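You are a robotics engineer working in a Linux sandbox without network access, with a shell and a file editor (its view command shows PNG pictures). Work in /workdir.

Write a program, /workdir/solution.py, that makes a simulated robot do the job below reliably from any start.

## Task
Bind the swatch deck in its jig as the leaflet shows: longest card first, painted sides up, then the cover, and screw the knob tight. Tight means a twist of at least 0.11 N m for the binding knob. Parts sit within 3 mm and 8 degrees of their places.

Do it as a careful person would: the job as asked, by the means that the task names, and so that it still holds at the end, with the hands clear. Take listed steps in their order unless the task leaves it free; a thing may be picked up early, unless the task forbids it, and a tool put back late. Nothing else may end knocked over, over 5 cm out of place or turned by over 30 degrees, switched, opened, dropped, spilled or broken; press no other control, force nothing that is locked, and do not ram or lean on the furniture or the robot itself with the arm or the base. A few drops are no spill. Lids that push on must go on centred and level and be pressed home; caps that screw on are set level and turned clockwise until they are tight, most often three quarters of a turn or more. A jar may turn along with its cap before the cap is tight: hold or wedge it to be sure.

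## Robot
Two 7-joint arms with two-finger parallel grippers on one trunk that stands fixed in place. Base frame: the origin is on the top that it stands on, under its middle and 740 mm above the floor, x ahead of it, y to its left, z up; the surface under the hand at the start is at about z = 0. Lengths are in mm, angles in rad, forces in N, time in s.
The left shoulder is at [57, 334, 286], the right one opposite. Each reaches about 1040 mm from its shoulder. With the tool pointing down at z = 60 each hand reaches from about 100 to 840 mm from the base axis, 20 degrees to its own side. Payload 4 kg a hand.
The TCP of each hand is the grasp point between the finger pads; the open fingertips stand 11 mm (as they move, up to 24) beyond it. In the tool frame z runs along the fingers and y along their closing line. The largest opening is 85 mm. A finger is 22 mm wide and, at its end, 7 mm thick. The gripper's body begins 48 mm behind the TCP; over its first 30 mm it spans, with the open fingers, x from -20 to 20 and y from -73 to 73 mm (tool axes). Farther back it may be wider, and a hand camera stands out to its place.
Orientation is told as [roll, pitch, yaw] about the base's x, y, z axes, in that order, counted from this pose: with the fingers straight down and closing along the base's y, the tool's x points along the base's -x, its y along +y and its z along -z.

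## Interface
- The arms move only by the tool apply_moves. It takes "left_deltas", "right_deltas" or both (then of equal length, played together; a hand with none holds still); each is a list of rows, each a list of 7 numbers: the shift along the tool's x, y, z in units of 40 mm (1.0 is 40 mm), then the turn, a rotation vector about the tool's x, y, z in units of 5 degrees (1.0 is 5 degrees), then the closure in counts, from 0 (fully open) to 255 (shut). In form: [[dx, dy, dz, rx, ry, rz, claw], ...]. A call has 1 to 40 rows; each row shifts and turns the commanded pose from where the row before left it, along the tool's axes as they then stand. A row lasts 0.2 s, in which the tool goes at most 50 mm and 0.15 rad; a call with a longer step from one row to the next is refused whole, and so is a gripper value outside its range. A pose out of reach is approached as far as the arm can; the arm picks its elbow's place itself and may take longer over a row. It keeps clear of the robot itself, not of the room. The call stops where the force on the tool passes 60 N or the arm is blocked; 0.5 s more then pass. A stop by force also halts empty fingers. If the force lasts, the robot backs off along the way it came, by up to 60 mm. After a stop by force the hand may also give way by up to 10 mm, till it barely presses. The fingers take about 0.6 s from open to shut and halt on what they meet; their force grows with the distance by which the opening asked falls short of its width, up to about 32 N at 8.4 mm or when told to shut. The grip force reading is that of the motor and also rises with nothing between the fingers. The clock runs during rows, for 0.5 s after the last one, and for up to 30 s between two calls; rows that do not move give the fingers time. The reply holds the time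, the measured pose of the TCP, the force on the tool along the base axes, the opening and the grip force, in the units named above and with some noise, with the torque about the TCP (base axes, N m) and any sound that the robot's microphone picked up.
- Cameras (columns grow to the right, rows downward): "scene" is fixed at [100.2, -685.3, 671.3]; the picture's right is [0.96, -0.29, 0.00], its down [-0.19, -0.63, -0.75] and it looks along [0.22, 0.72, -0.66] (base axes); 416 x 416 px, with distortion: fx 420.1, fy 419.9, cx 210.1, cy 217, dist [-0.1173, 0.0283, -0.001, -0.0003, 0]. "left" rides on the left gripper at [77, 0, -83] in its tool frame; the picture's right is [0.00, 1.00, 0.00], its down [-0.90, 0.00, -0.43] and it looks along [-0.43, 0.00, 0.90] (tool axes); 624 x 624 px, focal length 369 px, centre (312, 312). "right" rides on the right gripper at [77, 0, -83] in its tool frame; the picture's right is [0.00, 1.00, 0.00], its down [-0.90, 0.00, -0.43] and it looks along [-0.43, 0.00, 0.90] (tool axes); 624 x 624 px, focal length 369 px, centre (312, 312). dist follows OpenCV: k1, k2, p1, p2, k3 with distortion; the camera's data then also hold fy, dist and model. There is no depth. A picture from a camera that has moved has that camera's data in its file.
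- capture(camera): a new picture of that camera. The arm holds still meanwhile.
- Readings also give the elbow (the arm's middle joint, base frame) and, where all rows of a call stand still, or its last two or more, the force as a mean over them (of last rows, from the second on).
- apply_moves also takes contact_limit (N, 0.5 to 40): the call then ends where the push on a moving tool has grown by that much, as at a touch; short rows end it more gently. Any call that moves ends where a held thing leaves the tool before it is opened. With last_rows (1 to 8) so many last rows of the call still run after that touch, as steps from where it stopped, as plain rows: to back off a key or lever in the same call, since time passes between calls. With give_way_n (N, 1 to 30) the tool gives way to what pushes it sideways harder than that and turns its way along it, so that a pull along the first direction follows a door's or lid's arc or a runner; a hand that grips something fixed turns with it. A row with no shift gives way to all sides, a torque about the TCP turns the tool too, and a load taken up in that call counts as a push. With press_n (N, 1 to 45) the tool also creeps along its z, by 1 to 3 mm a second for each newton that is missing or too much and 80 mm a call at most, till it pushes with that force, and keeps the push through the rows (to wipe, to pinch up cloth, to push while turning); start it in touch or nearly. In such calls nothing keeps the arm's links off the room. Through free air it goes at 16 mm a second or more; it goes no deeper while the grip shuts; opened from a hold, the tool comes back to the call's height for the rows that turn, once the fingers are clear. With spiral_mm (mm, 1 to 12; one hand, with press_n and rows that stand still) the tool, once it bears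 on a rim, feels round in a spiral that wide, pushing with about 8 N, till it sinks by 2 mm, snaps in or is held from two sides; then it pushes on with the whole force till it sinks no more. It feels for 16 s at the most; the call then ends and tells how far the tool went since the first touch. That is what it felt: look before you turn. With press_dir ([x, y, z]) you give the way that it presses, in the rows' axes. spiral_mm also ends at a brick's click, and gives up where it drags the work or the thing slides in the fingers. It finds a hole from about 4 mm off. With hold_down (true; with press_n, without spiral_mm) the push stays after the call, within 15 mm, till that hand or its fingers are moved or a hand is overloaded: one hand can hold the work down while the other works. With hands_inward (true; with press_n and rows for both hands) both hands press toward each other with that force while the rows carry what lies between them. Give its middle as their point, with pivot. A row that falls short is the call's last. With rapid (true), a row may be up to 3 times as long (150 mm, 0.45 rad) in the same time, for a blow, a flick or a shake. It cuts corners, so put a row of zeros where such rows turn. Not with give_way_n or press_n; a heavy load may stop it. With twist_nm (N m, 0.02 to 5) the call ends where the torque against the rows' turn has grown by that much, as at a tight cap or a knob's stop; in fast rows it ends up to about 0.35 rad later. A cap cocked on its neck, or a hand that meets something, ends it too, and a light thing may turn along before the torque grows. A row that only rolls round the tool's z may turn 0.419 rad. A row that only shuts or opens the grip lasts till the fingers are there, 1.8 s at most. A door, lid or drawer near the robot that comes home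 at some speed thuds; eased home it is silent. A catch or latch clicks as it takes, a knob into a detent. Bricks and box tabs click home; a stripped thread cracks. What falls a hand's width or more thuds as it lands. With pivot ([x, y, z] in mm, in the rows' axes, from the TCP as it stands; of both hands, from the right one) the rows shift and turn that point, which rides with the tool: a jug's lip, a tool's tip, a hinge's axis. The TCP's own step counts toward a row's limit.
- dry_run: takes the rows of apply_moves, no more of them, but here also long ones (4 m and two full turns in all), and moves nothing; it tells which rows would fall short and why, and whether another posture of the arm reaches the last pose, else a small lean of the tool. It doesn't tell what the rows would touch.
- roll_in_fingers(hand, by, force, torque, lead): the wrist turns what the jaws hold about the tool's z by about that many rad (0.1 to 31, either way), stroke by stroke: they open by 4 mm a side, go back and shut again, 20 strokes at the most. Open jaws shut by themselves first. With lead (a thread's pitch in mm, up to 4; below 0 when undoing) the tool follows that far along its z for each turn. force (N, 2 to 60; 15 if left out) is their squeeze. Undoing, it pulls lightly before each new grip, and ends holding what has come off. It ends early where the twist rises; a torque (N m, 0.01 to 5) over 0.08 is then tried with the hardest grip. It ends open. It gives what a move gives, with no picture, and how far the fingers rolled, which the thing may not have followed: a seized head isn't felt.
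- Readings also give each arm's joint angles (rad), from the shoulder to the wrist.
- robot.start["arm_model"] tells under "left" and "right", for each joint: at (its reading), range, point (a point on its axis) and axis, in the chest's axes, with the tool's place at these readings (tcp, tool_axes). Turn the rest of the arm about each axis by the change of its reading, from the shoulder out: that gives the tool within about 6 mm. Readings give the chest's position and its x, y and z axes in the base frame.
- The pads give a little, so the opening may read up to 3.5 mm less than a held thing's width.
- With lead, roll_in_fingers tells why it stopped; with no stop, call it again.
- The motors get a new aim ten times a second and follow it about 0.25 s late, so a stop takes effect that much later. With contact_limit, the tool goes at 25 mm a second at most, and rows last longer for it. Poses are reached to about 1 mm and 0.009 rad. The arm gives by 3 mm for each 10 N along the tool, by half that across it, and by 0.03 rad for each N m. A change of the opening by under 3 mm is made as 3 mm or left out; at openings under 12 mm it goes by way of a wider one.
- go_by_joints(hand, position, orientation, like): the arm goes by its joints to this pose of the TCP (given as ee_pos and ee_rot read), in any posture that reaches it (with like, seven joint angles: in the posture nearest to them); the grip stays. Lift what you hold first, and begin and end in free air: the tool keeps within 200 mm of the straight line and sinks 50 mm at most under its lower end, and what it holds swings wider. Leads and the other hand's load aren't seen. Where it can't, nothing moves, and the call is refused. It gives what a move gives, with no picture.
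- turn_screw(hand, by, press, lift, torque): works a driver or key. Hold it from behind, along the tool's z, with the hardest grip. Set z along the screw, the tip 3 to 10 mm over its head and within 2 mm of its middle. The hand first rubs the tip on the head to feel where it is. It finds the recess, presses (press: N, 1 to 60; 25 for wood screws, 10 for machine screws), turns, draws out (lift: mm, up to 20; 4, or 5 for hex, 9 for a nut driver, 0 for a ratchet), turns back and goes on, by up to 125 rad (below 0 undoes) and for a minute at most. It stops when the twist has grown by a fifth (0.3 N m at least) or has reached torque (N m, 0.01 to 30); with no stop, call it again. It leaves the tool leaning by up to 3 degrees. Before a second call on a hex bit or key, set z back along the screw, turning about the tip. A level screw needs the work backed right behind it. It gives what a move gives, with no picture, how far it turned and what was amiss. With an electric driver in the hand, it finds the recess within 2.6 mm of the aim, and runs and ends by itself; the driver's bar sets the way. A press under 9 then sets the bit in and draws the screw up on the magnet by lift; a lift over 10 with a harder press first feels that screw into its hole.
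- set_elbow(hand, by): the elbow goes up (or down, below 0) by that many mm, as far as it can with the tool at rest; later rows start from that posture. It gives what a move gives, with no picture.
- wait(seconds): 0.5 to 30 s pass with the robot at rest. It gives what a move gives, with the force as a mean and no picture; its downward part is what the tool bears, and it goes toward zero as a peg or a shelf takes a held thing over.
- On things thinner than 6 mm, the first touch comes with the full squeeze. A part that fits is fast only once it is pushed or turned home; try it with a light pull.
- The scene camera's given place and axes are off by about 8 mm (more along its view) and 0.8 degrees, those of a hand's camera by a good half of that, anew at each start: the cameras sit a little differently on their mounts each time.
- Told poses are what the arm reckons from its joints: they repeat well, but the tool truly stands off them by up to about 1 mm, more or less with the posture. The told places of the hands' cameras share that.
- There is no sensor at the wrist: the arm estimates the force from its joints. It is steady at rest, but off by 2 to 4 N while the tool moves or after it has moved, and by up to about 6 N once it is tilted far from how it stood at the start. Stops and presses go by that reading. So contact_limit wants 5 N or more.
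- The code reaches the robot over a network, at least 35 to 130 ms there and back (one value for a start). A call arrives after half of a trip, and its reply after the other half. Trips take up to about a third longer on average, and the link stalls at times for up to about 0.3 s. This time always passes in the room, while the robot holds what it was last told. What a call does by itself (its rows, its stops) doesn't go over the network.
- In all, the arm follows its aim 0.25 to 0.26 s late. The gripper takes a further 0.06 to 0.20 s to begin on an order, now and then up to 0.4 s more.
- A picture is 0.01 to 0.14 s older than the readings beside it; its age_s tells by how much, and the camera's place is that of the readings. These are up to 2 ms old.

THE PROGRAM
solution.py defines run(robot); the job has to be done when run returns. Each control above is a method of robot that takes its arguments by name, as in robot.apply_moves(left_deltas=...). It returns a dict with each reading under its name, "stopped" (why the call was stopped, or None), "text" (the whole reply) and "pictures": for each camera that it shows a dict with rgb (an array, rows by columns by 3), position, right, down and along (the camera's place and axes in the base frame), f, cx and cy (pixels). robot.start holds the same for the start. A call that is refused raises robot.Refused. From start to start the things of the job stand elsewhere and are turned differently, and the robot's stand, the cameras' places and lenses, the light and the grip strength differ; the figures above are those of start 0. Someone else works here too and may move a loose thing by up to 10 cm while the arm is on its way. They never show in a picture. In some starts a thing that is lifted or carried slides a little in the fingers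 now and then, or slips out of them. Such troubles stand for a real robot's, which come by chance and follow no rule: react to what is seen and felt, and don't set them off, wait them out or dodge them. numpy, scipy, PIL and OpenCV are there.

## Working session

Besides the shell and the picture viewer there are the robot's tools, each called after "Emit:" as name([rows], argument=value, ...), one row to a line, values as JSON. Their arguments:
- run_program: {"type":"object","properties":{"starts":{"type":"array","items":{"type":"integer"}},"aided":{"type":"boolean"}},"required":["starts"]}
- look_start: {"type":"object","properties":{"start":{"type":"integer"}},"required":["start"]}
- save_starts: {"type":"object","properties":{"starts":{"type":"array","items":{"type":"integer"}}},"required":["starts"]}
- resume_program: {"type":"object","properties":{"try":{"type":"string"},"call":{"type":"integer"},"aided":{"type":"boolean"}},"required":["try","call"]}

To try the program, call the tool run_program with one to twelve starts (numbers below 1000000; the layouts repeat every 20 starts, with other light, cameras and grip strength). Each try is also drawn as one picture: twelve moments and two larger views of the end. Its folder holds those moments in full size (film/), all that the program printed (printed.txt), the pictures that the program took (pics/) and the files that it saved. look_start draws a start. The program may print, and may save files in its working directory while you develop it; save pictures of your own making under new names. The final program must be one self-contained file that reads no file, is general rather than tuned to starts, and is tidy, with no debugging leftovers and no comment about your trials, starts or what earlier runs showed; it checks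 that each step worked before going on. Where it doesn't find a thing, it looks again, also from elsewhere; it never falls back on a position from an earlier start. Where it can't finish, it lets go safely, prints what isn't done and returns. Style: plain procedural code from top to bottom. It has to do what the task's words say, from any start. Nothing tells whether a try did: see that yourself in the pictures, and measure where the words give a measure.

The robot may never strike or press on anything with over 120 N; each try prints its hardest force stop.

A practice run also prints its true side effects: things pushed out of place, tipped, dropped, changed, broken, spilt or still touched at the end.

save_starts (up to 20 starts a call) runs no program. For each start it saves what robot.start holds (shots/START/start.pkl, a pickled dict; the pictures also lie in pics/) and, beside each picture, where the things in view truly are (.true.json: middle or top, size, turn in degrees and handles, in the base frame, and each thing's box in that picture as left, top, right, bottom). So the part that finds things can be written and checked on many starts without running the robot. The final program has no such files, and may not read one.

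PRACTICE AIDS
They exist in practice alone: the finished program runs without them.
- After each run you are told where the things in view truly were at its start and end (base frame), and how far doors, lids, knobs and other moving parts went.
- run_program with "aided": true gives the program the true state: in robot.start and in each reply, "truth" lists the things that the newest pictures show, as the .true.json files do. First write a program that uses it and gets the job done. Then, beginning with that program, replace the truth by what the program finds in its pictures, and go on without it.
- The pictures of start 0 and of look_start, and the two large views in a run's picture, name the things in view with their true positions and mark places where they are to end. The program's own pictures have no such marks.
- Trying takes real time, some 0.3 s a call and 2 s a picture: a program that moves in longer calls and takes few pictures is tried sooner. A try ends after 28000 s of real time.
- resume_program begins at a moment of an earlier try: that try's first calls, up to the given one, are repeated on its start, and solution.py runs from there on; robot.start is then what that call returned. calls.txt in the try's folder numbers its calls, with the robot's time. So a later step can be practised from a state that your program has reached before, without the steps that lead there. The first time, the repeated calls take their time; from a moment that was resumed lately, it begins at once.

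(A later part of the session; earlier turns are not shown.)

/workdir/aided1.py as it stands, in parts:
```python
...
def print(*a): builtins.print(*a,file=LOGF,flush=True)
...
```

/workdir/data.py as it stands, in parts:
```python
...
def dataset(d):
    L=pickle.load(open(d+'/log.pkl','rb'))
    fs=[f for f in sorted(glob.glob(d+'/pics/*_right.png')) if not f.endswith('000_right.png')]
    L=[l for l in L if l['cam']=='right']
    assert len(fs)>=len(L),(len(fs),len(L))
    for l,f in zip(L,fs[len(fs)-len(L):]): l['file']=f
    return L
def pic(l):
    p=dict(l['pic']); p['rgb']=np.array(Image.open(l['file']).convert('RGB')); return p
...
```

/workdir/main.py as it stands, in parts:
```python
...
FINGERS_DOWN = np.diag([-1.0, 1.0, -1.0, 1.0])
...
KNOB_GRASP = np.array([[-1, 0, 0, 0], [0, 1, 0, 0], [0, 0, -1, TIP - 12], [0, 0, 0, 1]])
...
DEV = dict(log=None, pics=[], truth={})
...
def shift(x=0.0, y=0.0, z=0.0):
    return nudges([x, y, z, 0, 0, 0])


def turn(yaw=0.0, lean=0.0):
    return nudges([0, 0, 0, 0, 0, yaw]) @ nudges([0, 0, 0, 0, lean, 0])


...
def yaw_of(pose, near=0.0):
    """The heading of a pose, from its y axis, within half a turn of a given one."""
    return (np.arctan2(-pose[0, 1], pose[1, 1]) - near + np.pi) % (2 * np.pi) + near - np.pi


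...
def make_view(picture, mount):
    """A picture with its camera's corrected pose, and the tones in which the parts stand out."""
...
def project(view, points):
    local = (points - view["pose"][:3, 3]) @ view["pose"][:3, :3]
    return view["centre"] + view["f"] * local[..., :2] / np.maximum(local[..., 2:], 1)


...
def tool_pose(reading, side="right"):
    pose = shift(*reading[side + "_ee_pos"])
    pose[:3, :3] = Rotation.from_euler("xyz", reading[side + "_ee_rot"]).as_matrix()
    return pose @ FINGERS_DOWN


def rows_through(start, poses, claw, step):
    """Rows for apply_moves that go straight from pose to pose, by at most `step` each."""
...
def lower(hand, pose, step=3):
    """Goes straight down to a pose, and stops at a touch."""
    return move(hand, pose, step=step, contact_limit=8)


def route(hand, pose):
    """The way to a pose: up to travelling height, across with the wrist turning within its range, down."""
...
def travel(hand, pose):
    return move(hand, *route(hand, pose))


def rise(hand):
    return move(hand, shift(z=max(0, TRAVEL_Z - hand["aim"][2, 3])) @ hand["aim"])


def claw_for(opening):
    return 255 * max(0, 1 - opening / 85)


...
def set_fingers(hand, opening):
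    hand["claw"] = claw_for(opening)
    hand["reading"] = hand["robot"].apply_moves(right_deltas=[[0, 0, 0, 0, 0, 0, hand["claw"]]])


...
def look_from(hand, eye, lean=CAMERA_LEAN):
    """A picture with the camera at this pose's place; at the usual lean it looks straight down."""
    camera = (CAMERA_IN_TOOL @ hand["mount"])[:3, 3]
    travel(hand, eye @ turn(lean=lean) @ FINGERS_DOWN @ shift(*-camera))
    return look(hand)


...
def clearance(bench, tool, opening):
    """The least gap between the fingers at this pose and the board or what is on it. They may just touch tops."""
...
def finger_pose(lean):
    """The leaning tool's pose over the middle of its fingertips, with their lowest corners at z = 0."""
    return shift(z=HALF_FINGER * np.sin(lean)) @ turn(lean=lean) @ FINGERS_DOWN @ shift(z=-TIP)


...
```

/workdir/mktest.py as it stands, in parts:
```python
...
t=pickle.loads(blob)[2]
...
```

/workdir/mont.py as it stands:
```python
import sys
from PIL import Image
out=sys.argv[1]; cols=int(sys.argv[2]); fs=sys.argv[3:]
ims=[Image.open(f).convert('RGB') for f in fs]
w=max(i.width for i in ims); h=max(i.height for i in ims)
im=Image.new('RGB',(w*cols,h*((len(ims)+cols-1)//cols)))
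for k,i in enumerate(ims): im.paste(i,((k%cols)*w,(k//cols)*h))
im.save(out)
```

View /tmp/m.png

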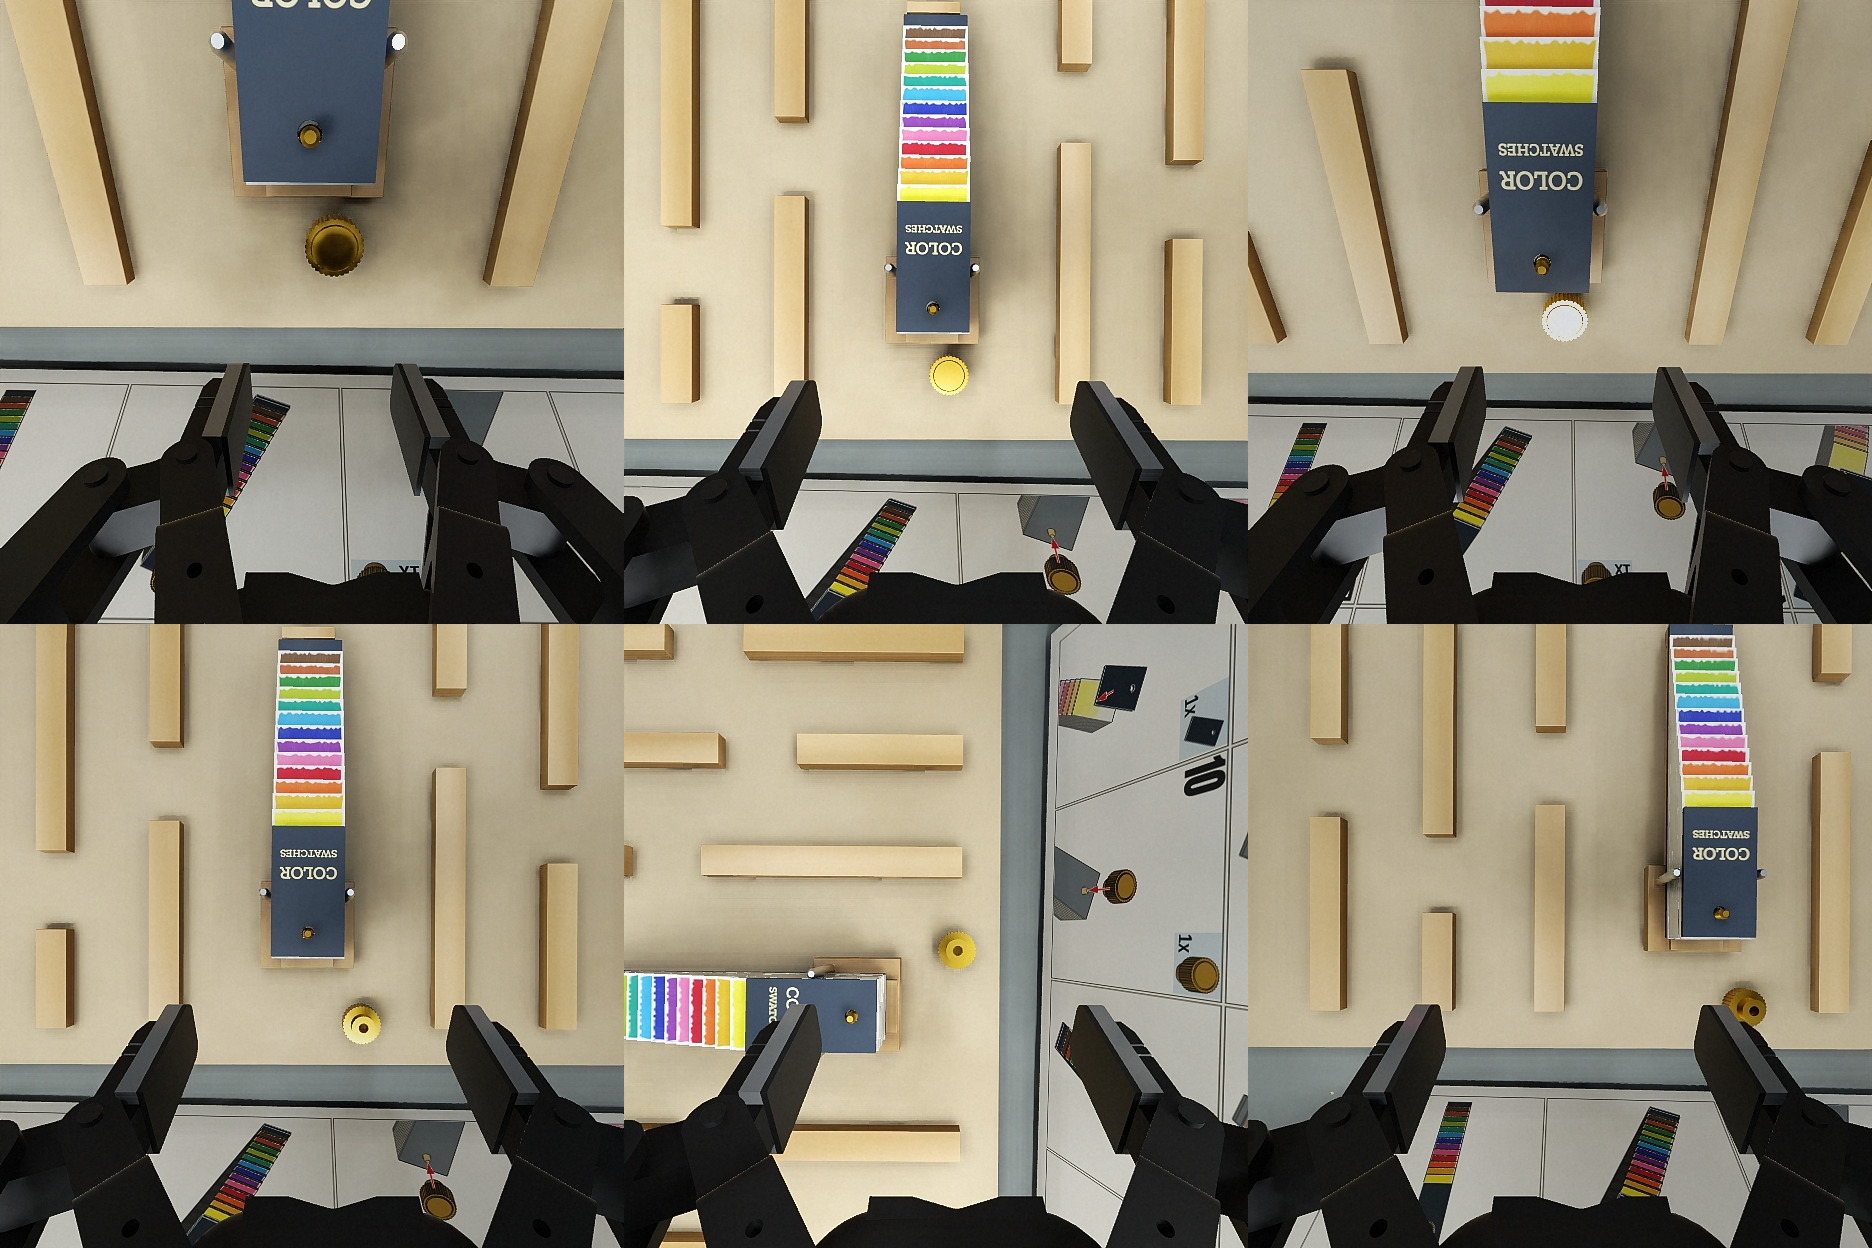

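```bash
cd /workdir; ls runs/067_start112/pics | grep png | tail -12 | tr '\n' ' '; sed -n '/===== knob/,$p' runs/067_start112/log.txt | cut -c1-200; cat mktest.py; cat show.tmpl; cat build.py
```

```text
393_right.png 396_right.png 400_right.png 408_right.png 411_right.png 415_right.png 418_right.png 421_right.png 424_right.png 427_right.png 431_right.png 434_right.png ===== knob t 369.9
  pic 64 t 372.9
disc [ 468.34 -101.26   23.82] rpy [-0. -0.  0.] share 1.00 marks 0.002 
  pic 65 t 376.7
disc [ 467.98 -101.35   23.55] rpy [-0.    0.   -0.02] share 0.83 marks 0.003 
knob grasp [ 467.98 -101.35   34.55] rpy [0. 0. 0.] clearance 7.425795957851257
grip 21.6
   MOVE [ 467.93 -101.28   95.  ] rpy [ 0.02  0.03 -0.02] err [-0.47 -0.52 -0.1 ] [0.4 1.4 1.6] [-0.6, 0.9, 0.3] stopped in row 2 (right hand): the held thing left the tool; the commanded pose is now 
  pic 66 t 387.4
  pic 67 t 392.6
  pic 68 t 397.7
  pic 69 t 401.4
disc [491.04 -93.33  18.81] rpy [-0. -0. -0.] share 0.51 marks 0.103 
  pic 70 t 405.0
disc [469.66 -94.75  28.42] rpy [-0.   -0.02 -0.  ] share 0.59 marks 0.110 
  pic 71 t 408.4
  pic 72 t 413.6
  pic 73 t 418.7
  pic 74 t 423.8
"""mktest.py RUN TAG snippetfile : solution.py = main.py + snippet, with hand/bench as they were at TAG; prints call number"""
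import sys,pickle,base64,os,re,numpy as np
run,tag,snip=sys.argv[1:4]
import main as M
if os.path.exists(f'runs/{run}/states.pkl'):
    blob=pickle.load(open(f'runs/{run}/states.pkl','rb'))[tag]
else:
    S=[s for s in pickle.load(open('stacked.pkl','rb')) if s[0].endswith(run) and s[1]['tag']==tag][0]
    blob=pickle.dumps((S[1]['mount'],dict(jig=S[2],places={},risers={},top=21+2*S[3],top_part=M.CARDS[0]),0))
t=pickle.loads(blob)[2]
calls=[l.split() for l in open(f'runs/{run}/calls.txt') if l[0].isdigit()]
print('call',[c[0] for c in calls if float(c[1])<=t+0.06][-1:] )
s=open('main.py').read()+f'''

import base64
def run(robot):
    mount, bench, _ = pickle.loads(base64.b64decode({base64.b64encode(blob)!r}))
    reading = robot.wait(seconds=0.5)
    hand = dict(robot=robot, reading=reading, aim=tool_pose(reading), claw=max(0,claw_for(reading["right_gripper_width"])), mount=mount)
    PARTS = CARDS + [COVER]
    part = ([p for p in PARTS if p["name"] == {tag!r}] + [None])[0]
'''+''.join('    '+l for l in open(snip))
compile(s,'s','exec'); open('solution.py','w').write(s)
def show(t):
    r=robot.capture(camera="right"); T={x["name"]:x for x in r.get("truth",[])}
    if "deck back" not in T or "binding knob" not in T:
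        r2=robot.capture(camera="scene"); T.update({x["name"]:x for x in r2.get("truth",[])})
    p=tool_pose(hand["reading"])
    print(t,(np.linalg.inv(bench["jig"])@p)[:3,3].round(1),"w",hand["reading"]["right_gripper_width"],*[(k[:5],x["centre"],x.get("yaw"),x.get("foot_top_z")) for k in ("deck back","umber swatch card","binding knob") for x in [T.get(k)] if x])
import sys,re
s=open('main.py').read()
if sys.argv[1]=='final':
    s=re.sub(r'(?s)# DEV-BEGIN.*?# DEV-END\n+','',s)
    s=''.join(l for l in s.splitlines(True) if not l.rstrip().endswith('# DEV'))
elif len(sys.argv)>2: s=s.replace('INJECT = 0.0','INJECT = '+sys.argv[2])
compile(s,'solution.py','exec'); open('solution.py','w').write(s); print(len(s.splitlines()),'lines')
```

```bash
cd /workdir && P=runs/067_start112/pics; F=$(ls $P/*_right.png | tail -9 | head -6); python3 mont.py /tmp/m.png 3 $F
```

```text
(no output)
```

View /tmp/m.png

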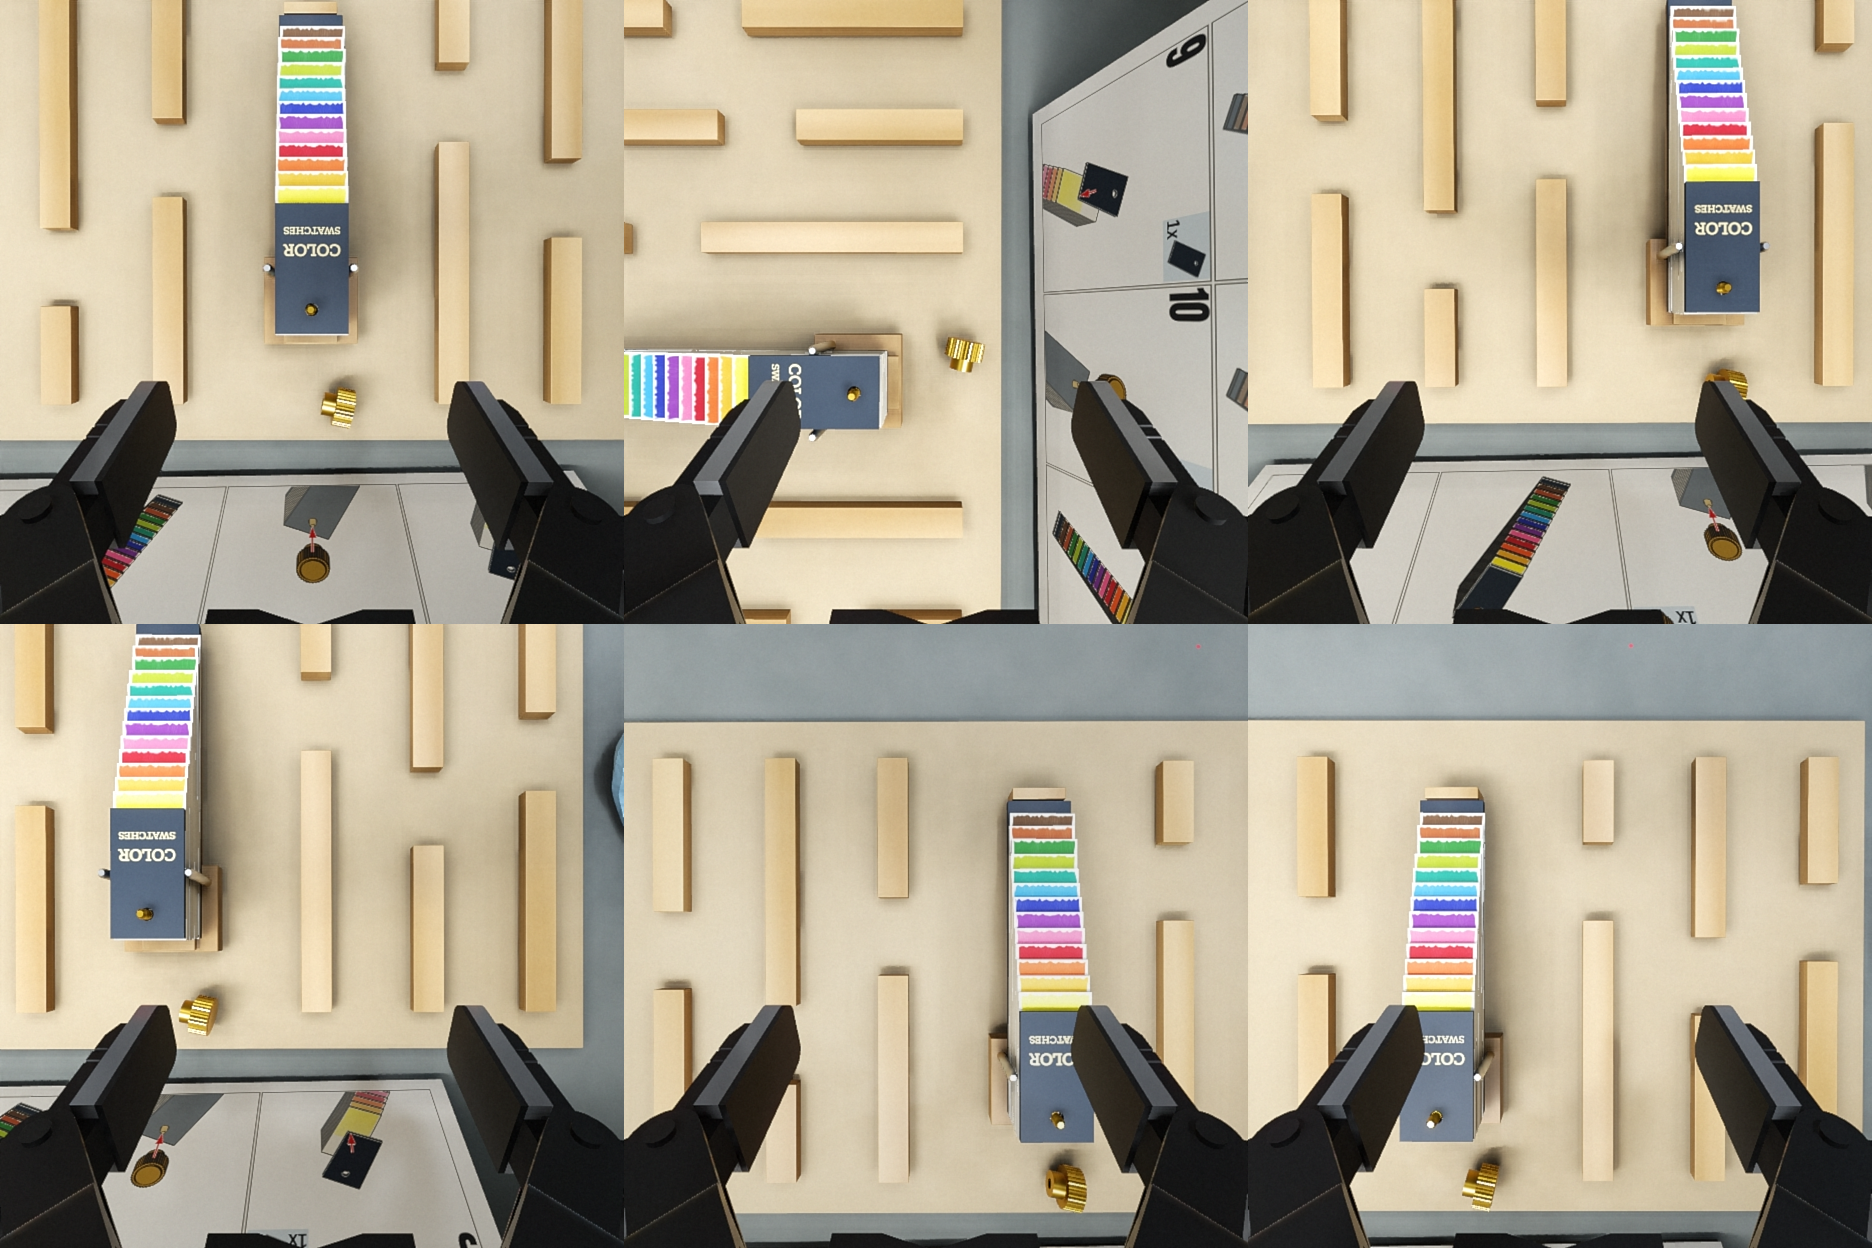

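```bash
cd /workdir
python3 - <<'E'
from PIL import Image
import glob
a=Image.open(sorted(glob.glob('runs/067_start112/pics/*_right.png'))[-9]).crop((305,375,375,445)).resize((560,560),Image.LANCZOS)
b=Image.open(sorted(glob.glob('runs/067_start112/pics/*_right.png'))[-8]).crop((305,320,375,390)).resize((560,560),Image.LANCZOS)
c=Image.open(sorted(glob.glob('runs/089_start138/pics/*_right.png'))[-8]).crop((300,290,370,360)).resize((560,560),Image.LANCZOS)
m=Image.new('RGB',(1680,560)); [m.paste(x,(560*i,0)) for i,x in enumerate((a,b,c))]; m.save('/tmp/m.png')
E
cat > snip.py <<'E'
hand["gripped_at"]=None
def T():
    r=robot.capture(camera="right"); t={x["name"]:x for x in r.get("truth",[])}
    return t.get("binding knob")
look_from(hand, bench["jig"] @ shift(0,0,230)); print(T())
print(bench["jig"][:3,3], yaw_of(bench["jig"]))
for p in bench["parts"]: print(p["name"], (np.linalg.inv(bench["jig"])@p["riser"])[:2,3].round())
for yaw in (-60,-90,-105,-120):
  for lean in (60,70,80):
    tool=bench["jig"]@shift(52,-25,7)@turn(np.radians(yaw))@finger_pose(np.radians(lean))
    rows=rows_through(hand["aim"],route(hand,tool),0,150)
    print(yaw,lean,robot.dry_run(right_deltas=rows)["text"][:200])
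E
python3 mktest.py 067_start112 knob snip.py; grep -n "38[4-9]\.\|37[0-9]\.\|38[0-3]\." runs/067_start112/calls.txt | head -20
```

```text
call ['353']
354:354 370.0 s capture
355:355 371.8 s apply_moves
356:356 372.9 s wait
357:357 372.9 s capture
358:358 375.6 s apply_moves
359:359 376.7 s wait
360:360 376.8 s capture
361:361 378.4 s apply_moves
362:362 379.2 s apply_moves
363:363 381.8 s apply_moves
364:364 382.7 s apply_moves
365:365 384.0 s apply_moves
366:366 386.3 s apply_moves
367:367 387.4 s wait
368:368 387.4 s capture
```

View /tmp/m.png

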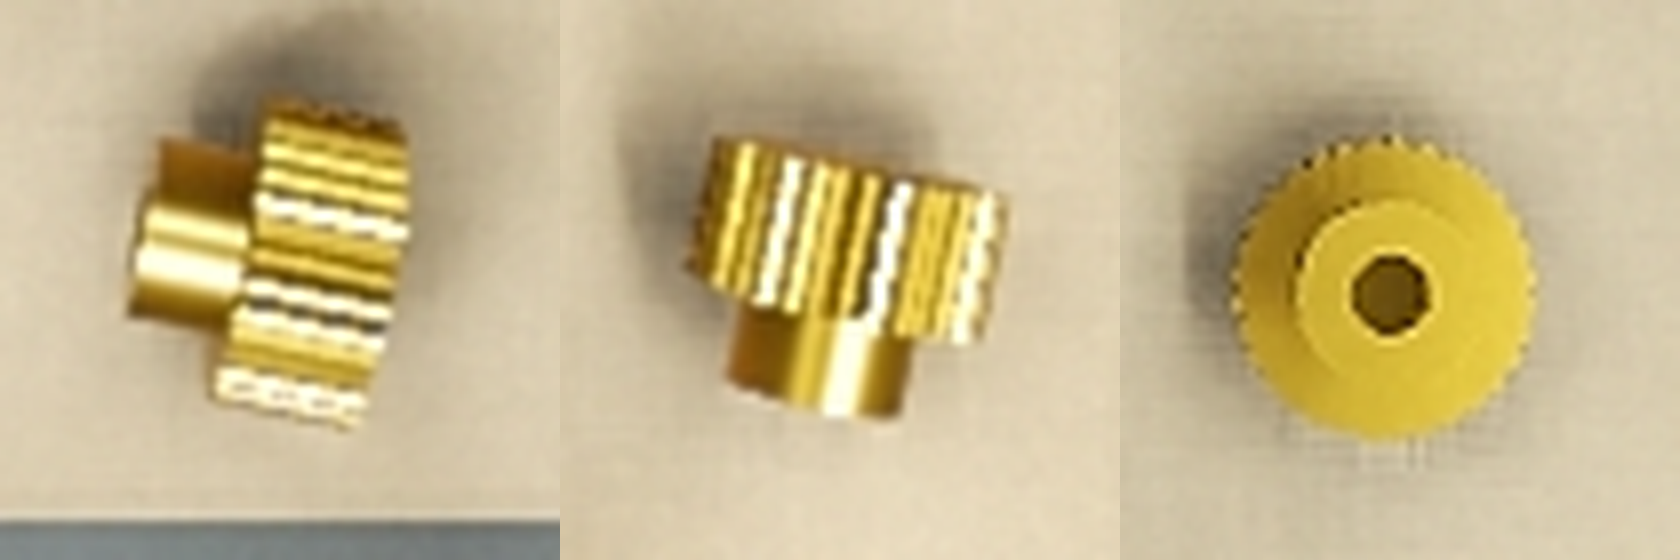

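Emit:
resume_program(try="067_start112", call=366, aided=true)

```text
start 112: the program ran to its end; ended at 391 s after 17 calls; force stops 0; side effects: none; picture: runs/090_start112/film.png
truly, at the start (base frame, mm): umber swatch card middle [404.0, -23.0, 15.0], turned -90.0 degrees; sienna swatch card middle [304.0, -257.0, 15.0], turned -90.0 degrees; sap swatch card middle [412.0, -389.0, 15.0], turned -90.0 degrees; leaf swatch card middle [416.0, 109.0, 15.0], turned -90.0 degrees; viridian swatch card middle [420.0, -191.0, 15.0], turned -90.0 degrees; cerulean swatch card middle [424.0, -323.0, 15.0], turned -90.0 degrees; ultramarine swatch card middle [284.0, 43.0, 15.0], turned -90.0 degrees; violet swatch card middle [432.0, 43.0, 15.0], turned -90.0 degrees; rose swatch card middle [276.0, -323.0, 15.0], turned -90.0 degrees; alizarin swatch card middle [272.0, -191.0, 15.0], turned -90.0 degrees; burnt orange swatch card middle [268.0, 109.0, 15.0], turned -90.0 degrees; gold swatch card middle [264.0, -389.0, 15.0], turned -90.0 degrees; lemon swatch card middle [452.0, -257.0, 15.0], turned -90.0 degrees; deck cover middle [257.0, -23.0, 16.0], turned -90.0 degrees; binding knob middle [468.0, -102.0, 15.0], turned 100.0 degrees; swatch leaflet middle [623.0, -155.0, 133.0], turned -89.0 degrees
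truly, at the end (base frame, mm): umber swatch card middle [352.0, -106.0, 23.0], turned -90.0 degrees; sienna swatch card middle [356.0, -106.0, 25.0], turned -90.0 degrees; sap swatch card middle [360.0, -106.0, 27.0], turned -90.0 degrees; leaf swatch card middle [364.0, -107.0, 29.0], turned -90.0 degrees; viridian swatch card middle [369.0, -106.0, 31.0], turned -90.0 degrees; cerulean swatch card middle [373.0, -106.0, 32.0], turned -90.0 degrees; ultramarine swatch card middle [376.0, -106.0, 34.0], turned -90.0 degrees; violet swatch card middle [380.0, -106.0, 36.0], turned -90.0 degrees; rose swatch card middle [385.0, -106.0, 38.0], turned -90.0 degrees; alizarin swatch card middle [389.0, -106.0, 40.0], turned -90.0 degrees; burnt orange swatch card middle [393.0, -106.0, 42.0], turned -90.0 degrees; gold swatch card middle [397.0, -106.0, 44.0], turned -90.0 degrees; lemon swatch card middle [401.0, -106.0, 46.0], turned -90.0 degrees; deck cover middle [405.0, -106.0, 48.0], turned -90.0 degrees; binding knob middle [481.0, -92.0, 17.0], turned 168.0 degrees; deck back middle [348.0, -107.0, 37.0], turned -90.0 degrees
{'name': 'binding knob', 'centre': [481.0, -92.0, 17.0], 'size': [22.0, 22.0, 17.0], 'yaw': 168.0, 'tilt': 90, 'foot_top_z': [4.0, 30.0]}
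[ 425.51 -105.89    0.  ] -0.00023893869949276336
170 mm card [52. 83.]
162 mm card [ -52. -151.]
154 mm card [  52. -282.]
146 mm card [ 52. 216.]
138 mm card [ 51. -85.]
130 mm card [  52. -216.]
122 mm card [-92. 150.]
114 mm card [ 51. 150.]
106 mm card [-108. -216.]
98 mm card [-116.  -84.]
90 mm card [-124.  216.]
82 mm card [-132. -282.]
74 mm card [  52. -150.]
cover [-147.   84.]
-60 60 every row is in reach
-60 70 every row is in reach
-60 80 every row is in reach
-90 60 every row is in reach
-90 70 every row is in reach
-90 80 every row is in reach
-105 60 every row is in reach
-105 70 every row is in reach
-105 80 every row is in reach
-120 60 every row is in reach
-120 70 every row is in reach
-120 80 every row is in reach
```

```bash
cd /workdir && cat > snip_drops.py <<'E'
hand["gripped_at"]=None
rng=np.random.default_rng()
def K():
    return DEV["truth"].get("binding knob")
look_from(hand, bench["jig"] @ shift(0,0,230))
for n in range(8):
    k=K(); c=np.array(k["centre"])
    DEV["tag"]="pick"
    place=shift(c[0],c[1],c[2]+8.5)
    grasps = [turn(yaw) @ KNOB_GRASP for yaw in np.radians([0, -15, 15, -30, 30, -45, 45, -60, 60, -75, -90, -105])]
    grasp = place@max(grasps, key=lambda grasp: min(clearance(bench, place @ grasp, 34), 5))
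    grasp=shift(z=-3 if k.get("tilt",0)>120 else 0)@grasp
    hand["claw"]=claw_for(34)
    travel(hand, shift(z=50)@grasp); lower(hand,grasp,step=5); set_fingers(hand,0); w=hand["reading"]["right_gripper_width"]; rise(hand)
    goal=bench["jig"]@shift(rng.uniform(38,55),rng.uniform(-25,25),rng.uniform(55,95)) if n%4!=3 else bench["jig"]@shift(rng.uniform(0,25),rng.uniform(-8,8),rng.uniform(95,100))
    travel(hand, goal@turn(rng.uniform(-1,0.3),lean=rng.uniform(-0.1,0.5) if n%4!=3 else 0)@FINGERS_DOWN)
    robot.apply_moves(right_deltas=[[rng.normal()*0.1,rng.normal()*0.1,-0.2,0,0,0,claw_for(32)]]*3)
    hand["reading"]=robot.wait(seconds=2); hand["aim"]=tool_pose(hand["reading"]); hand["claw"]=0
    DEV["tag"]="coarse%d"%n
    DEV["truth"].pop("binding knob")
    for x,y,yaw in ((0,0,0),(40,40,-90),(10,-80,0),(10,80,0),(-90,-60,0),(-90,60,0)):
        look_from(hand, bench["jig"] @ shift(x,y,230)@turn(np.radians(yaw)))
        if K(): break
    k=K(); c=np.array(k["centre"])
    DEV["tag"]="fine%d"%n
    for dx,dy in ((-20,-70),(-60,0),(-20,70)):
        look_from(hand, shift(c[0]+dx,c[1]+dy,200))
    k=K()
    print(n,"w",w,"from",(np.linalg.inv(bench["jig"])@goal)[:3,3].round(),"->",np.array(k["centre"])-bench["jig"][:3,3].round(),"tilt",k.get("tilt"),"yaw",k.get("yaw"))
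pickle.dump(bench,open("bench.pkl","wb"))
E
python3 mktest.py 067_start112 knob snip_drops.py
```

```text
call ['353']
```

Emit:
resume_program(try="067_start112", call=366, aided=true)

```text
start 112: the program ran to its end; ended at 585 s after 156 calls; force stops 0; side effects: swatch leaflet is still touched; picture: runs/091_start112/film.png
truly, at the start (base frame, mm): umber swatch card middle [404.0, -23.0, 15.0], turned -90.0 degrees; sienna swatch card middle [304.0, -257.0, 15.0], turned -90.0 degrees; sap swatch card middle [412.0, -389.0, 15.0], turned -90.0 degrees; leaf swatch card middle [416.0, 109.0, 15.0], turned -90.0 degrees; viridian swatch card middle [420.0, -191.0, 15.0], turned -90.0 degrees; cerulean swatch card middle [424.0, -323.0, 15.0], turned -90.0 degrees; ultramarine swatch card middle [284.0, 43.0, 15.0], turned -90.0 degrees; violet swatch card middle [432.0, 43.0, 15.0], turned -90.0 degrees; rose swatch card middle [276.0, -323.0, 15.0], turned -90.0 degrees; alizarin swatch card middle [272.0, -191.0, 15.0], turned -90.0 degrees; burnt orange swatch card middle [268.0, 109.0, 15.0], turned -90.0 degrees; gold swatch card middle [264.0, -389.0, 15.0], turned -90.0 degrees; lemon swatch card middle [452.0, -257.0, 15.0], turned -90.0 degrees; deck cover middle [257.0, -23.0, 16.0], turned -90.0 degrees; binding knob middle [468.0, -102.0, 15.0], turned 100.0 degrees; swatch leaflet middle [623.0, -155.0, 133.0], turned -89.0 degrees
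truly, at the end (base frame, mm): umber swatch card middle [352.0, -106.0, 23.0], turned -90.0 degrees; sienna swatch card middle [356.0, -106.0, 25.0], turned -90.0 degrees; sap swatch card middle [360.0, -106.0, 27.0], turned -90.0 degrees; leaf swatch card middle [364.0, -107.0, 29.0], turned -90.0 degrees; viridian swatch card middle [369.0, -107.0, 31.0], turned -90.0 degrees; cerulean swatch card middle [373.0, -106.0, 32.0], turned -90.0 degrees; ultramarine swatch card middle [376.0, -106.0, 34.0], turned -90.0 degrees; violet swatch card middle [380.0, -106.0, 36.0], turned -90.0 degrees; rose swatch card middle [385.0, -106.0, 38.0], turned -90.0 degrees; alizarin swatch card middle [389.0, -106.0, 40.0], turned -90.0 degrees; burnt orange swatch card middle [393.0, -107.0, 42.0], turned -90.0 degrees; gold swatch card middle [397.0, -106.0, 44.0], turned -90.0 degrees; lemon swatch card middle [401.0, -106.0, 46.0], turned -90.0 degrees; deck cover middle [405.0, -106.0, 48.0], turned -90.0 degrees; binding knob middle [516.0, -32.0, 9.0], turned -145.0 degrees; swatch leaflet middle [627.0, -154.0, 133.0], turned -90.0 degrees
0 w 16.8 from [39. 21. 90.] -> [49. 13. 17.] tilt 90 yaw -162.0
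1 w 17.2 from [42. -7. 59.] -> [ 91. -21.   9.] tilt 180 yaw -133.0
2 w 21.2 from [47.  0. 67.] -> [52.  3. 15.] tilt 180 yaw -168.0
3 w 21.6 from [15.  1. 97.] -> [ 43. -11.  16.] tilt 55 yaw 72.0
4 w 22.0 from [49. -7. 77.] -> [ 50. -23.  17.] tilt 90 yaw 102.0
5 w 22.8 from [44.  5. 93.] -> [43.  8. 17.] tilt 90 yaw 86.0
6 w 21.6 from [43. -6. 94.] -> [43. -2. 17.] tilt 90 yaw 42.0
7 w 24.0 from [  3.   5. 100.] -> [90. 74.  9.] tilt 180 yaw -145.0
```

```bash
cd /workdir && cat data.py; grep -n "MOVE" runs/091_start112/log.txt | cut -c1-250; cat > t20.py <<'E'
import sys,numpy as np,cv2,pickle
from data import *
import main as M
from PIL import Image
run=sys.argv[1]
D=dataset(run)
rows=[]
for n in range(8):
    L=[l for l in D if l['tag']=='fine%d'%n]
    if not L: continue
    k=L[-1]['truth']['binding knob']
    col=[]
    for l in L:
        v=M.make_view(pic(l),l['mount'])
        u=M.project(v,np.array(k['centre']))
        crop=cv2.getRectSubPix(v['rgb'],(100,100),tuple(map(float,u)))
        col.append(cv2.resize(crop,None,fx=2.2,fy=2.2))
    rows.append(np.vstack(col))
Image.fromarray(np.hstack(rows).clip(0,255).astype(np.uint8)).save('/tmp/m.png')
E
python3 t20.py runs/091_start112
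```

```text
import pickle,glob,numpy as np
from PIL import Image
def dataset(d):
    L=pickle.load(open(d+'/log.pkl','rb'))
    fs=[f for f in sorted(glob.glob(d+'/pics/*_right.png')) if not f.endswith('000_right.png')]
    L=[l for l in L if l['cam']=='right']
    assert len(fs)>=len(L),(len(fs),len(L))
    for l,f in zip(L,fs[len(fs)-len(L):]): l['file']=f
    return L
def pic(l):
    p=dict(l['pic']); p['rgb']=np.array(Image.open(l['file']).convert('RGB')); return p
RUNS=sorted(glob.glob('runs/011_start*'))
```

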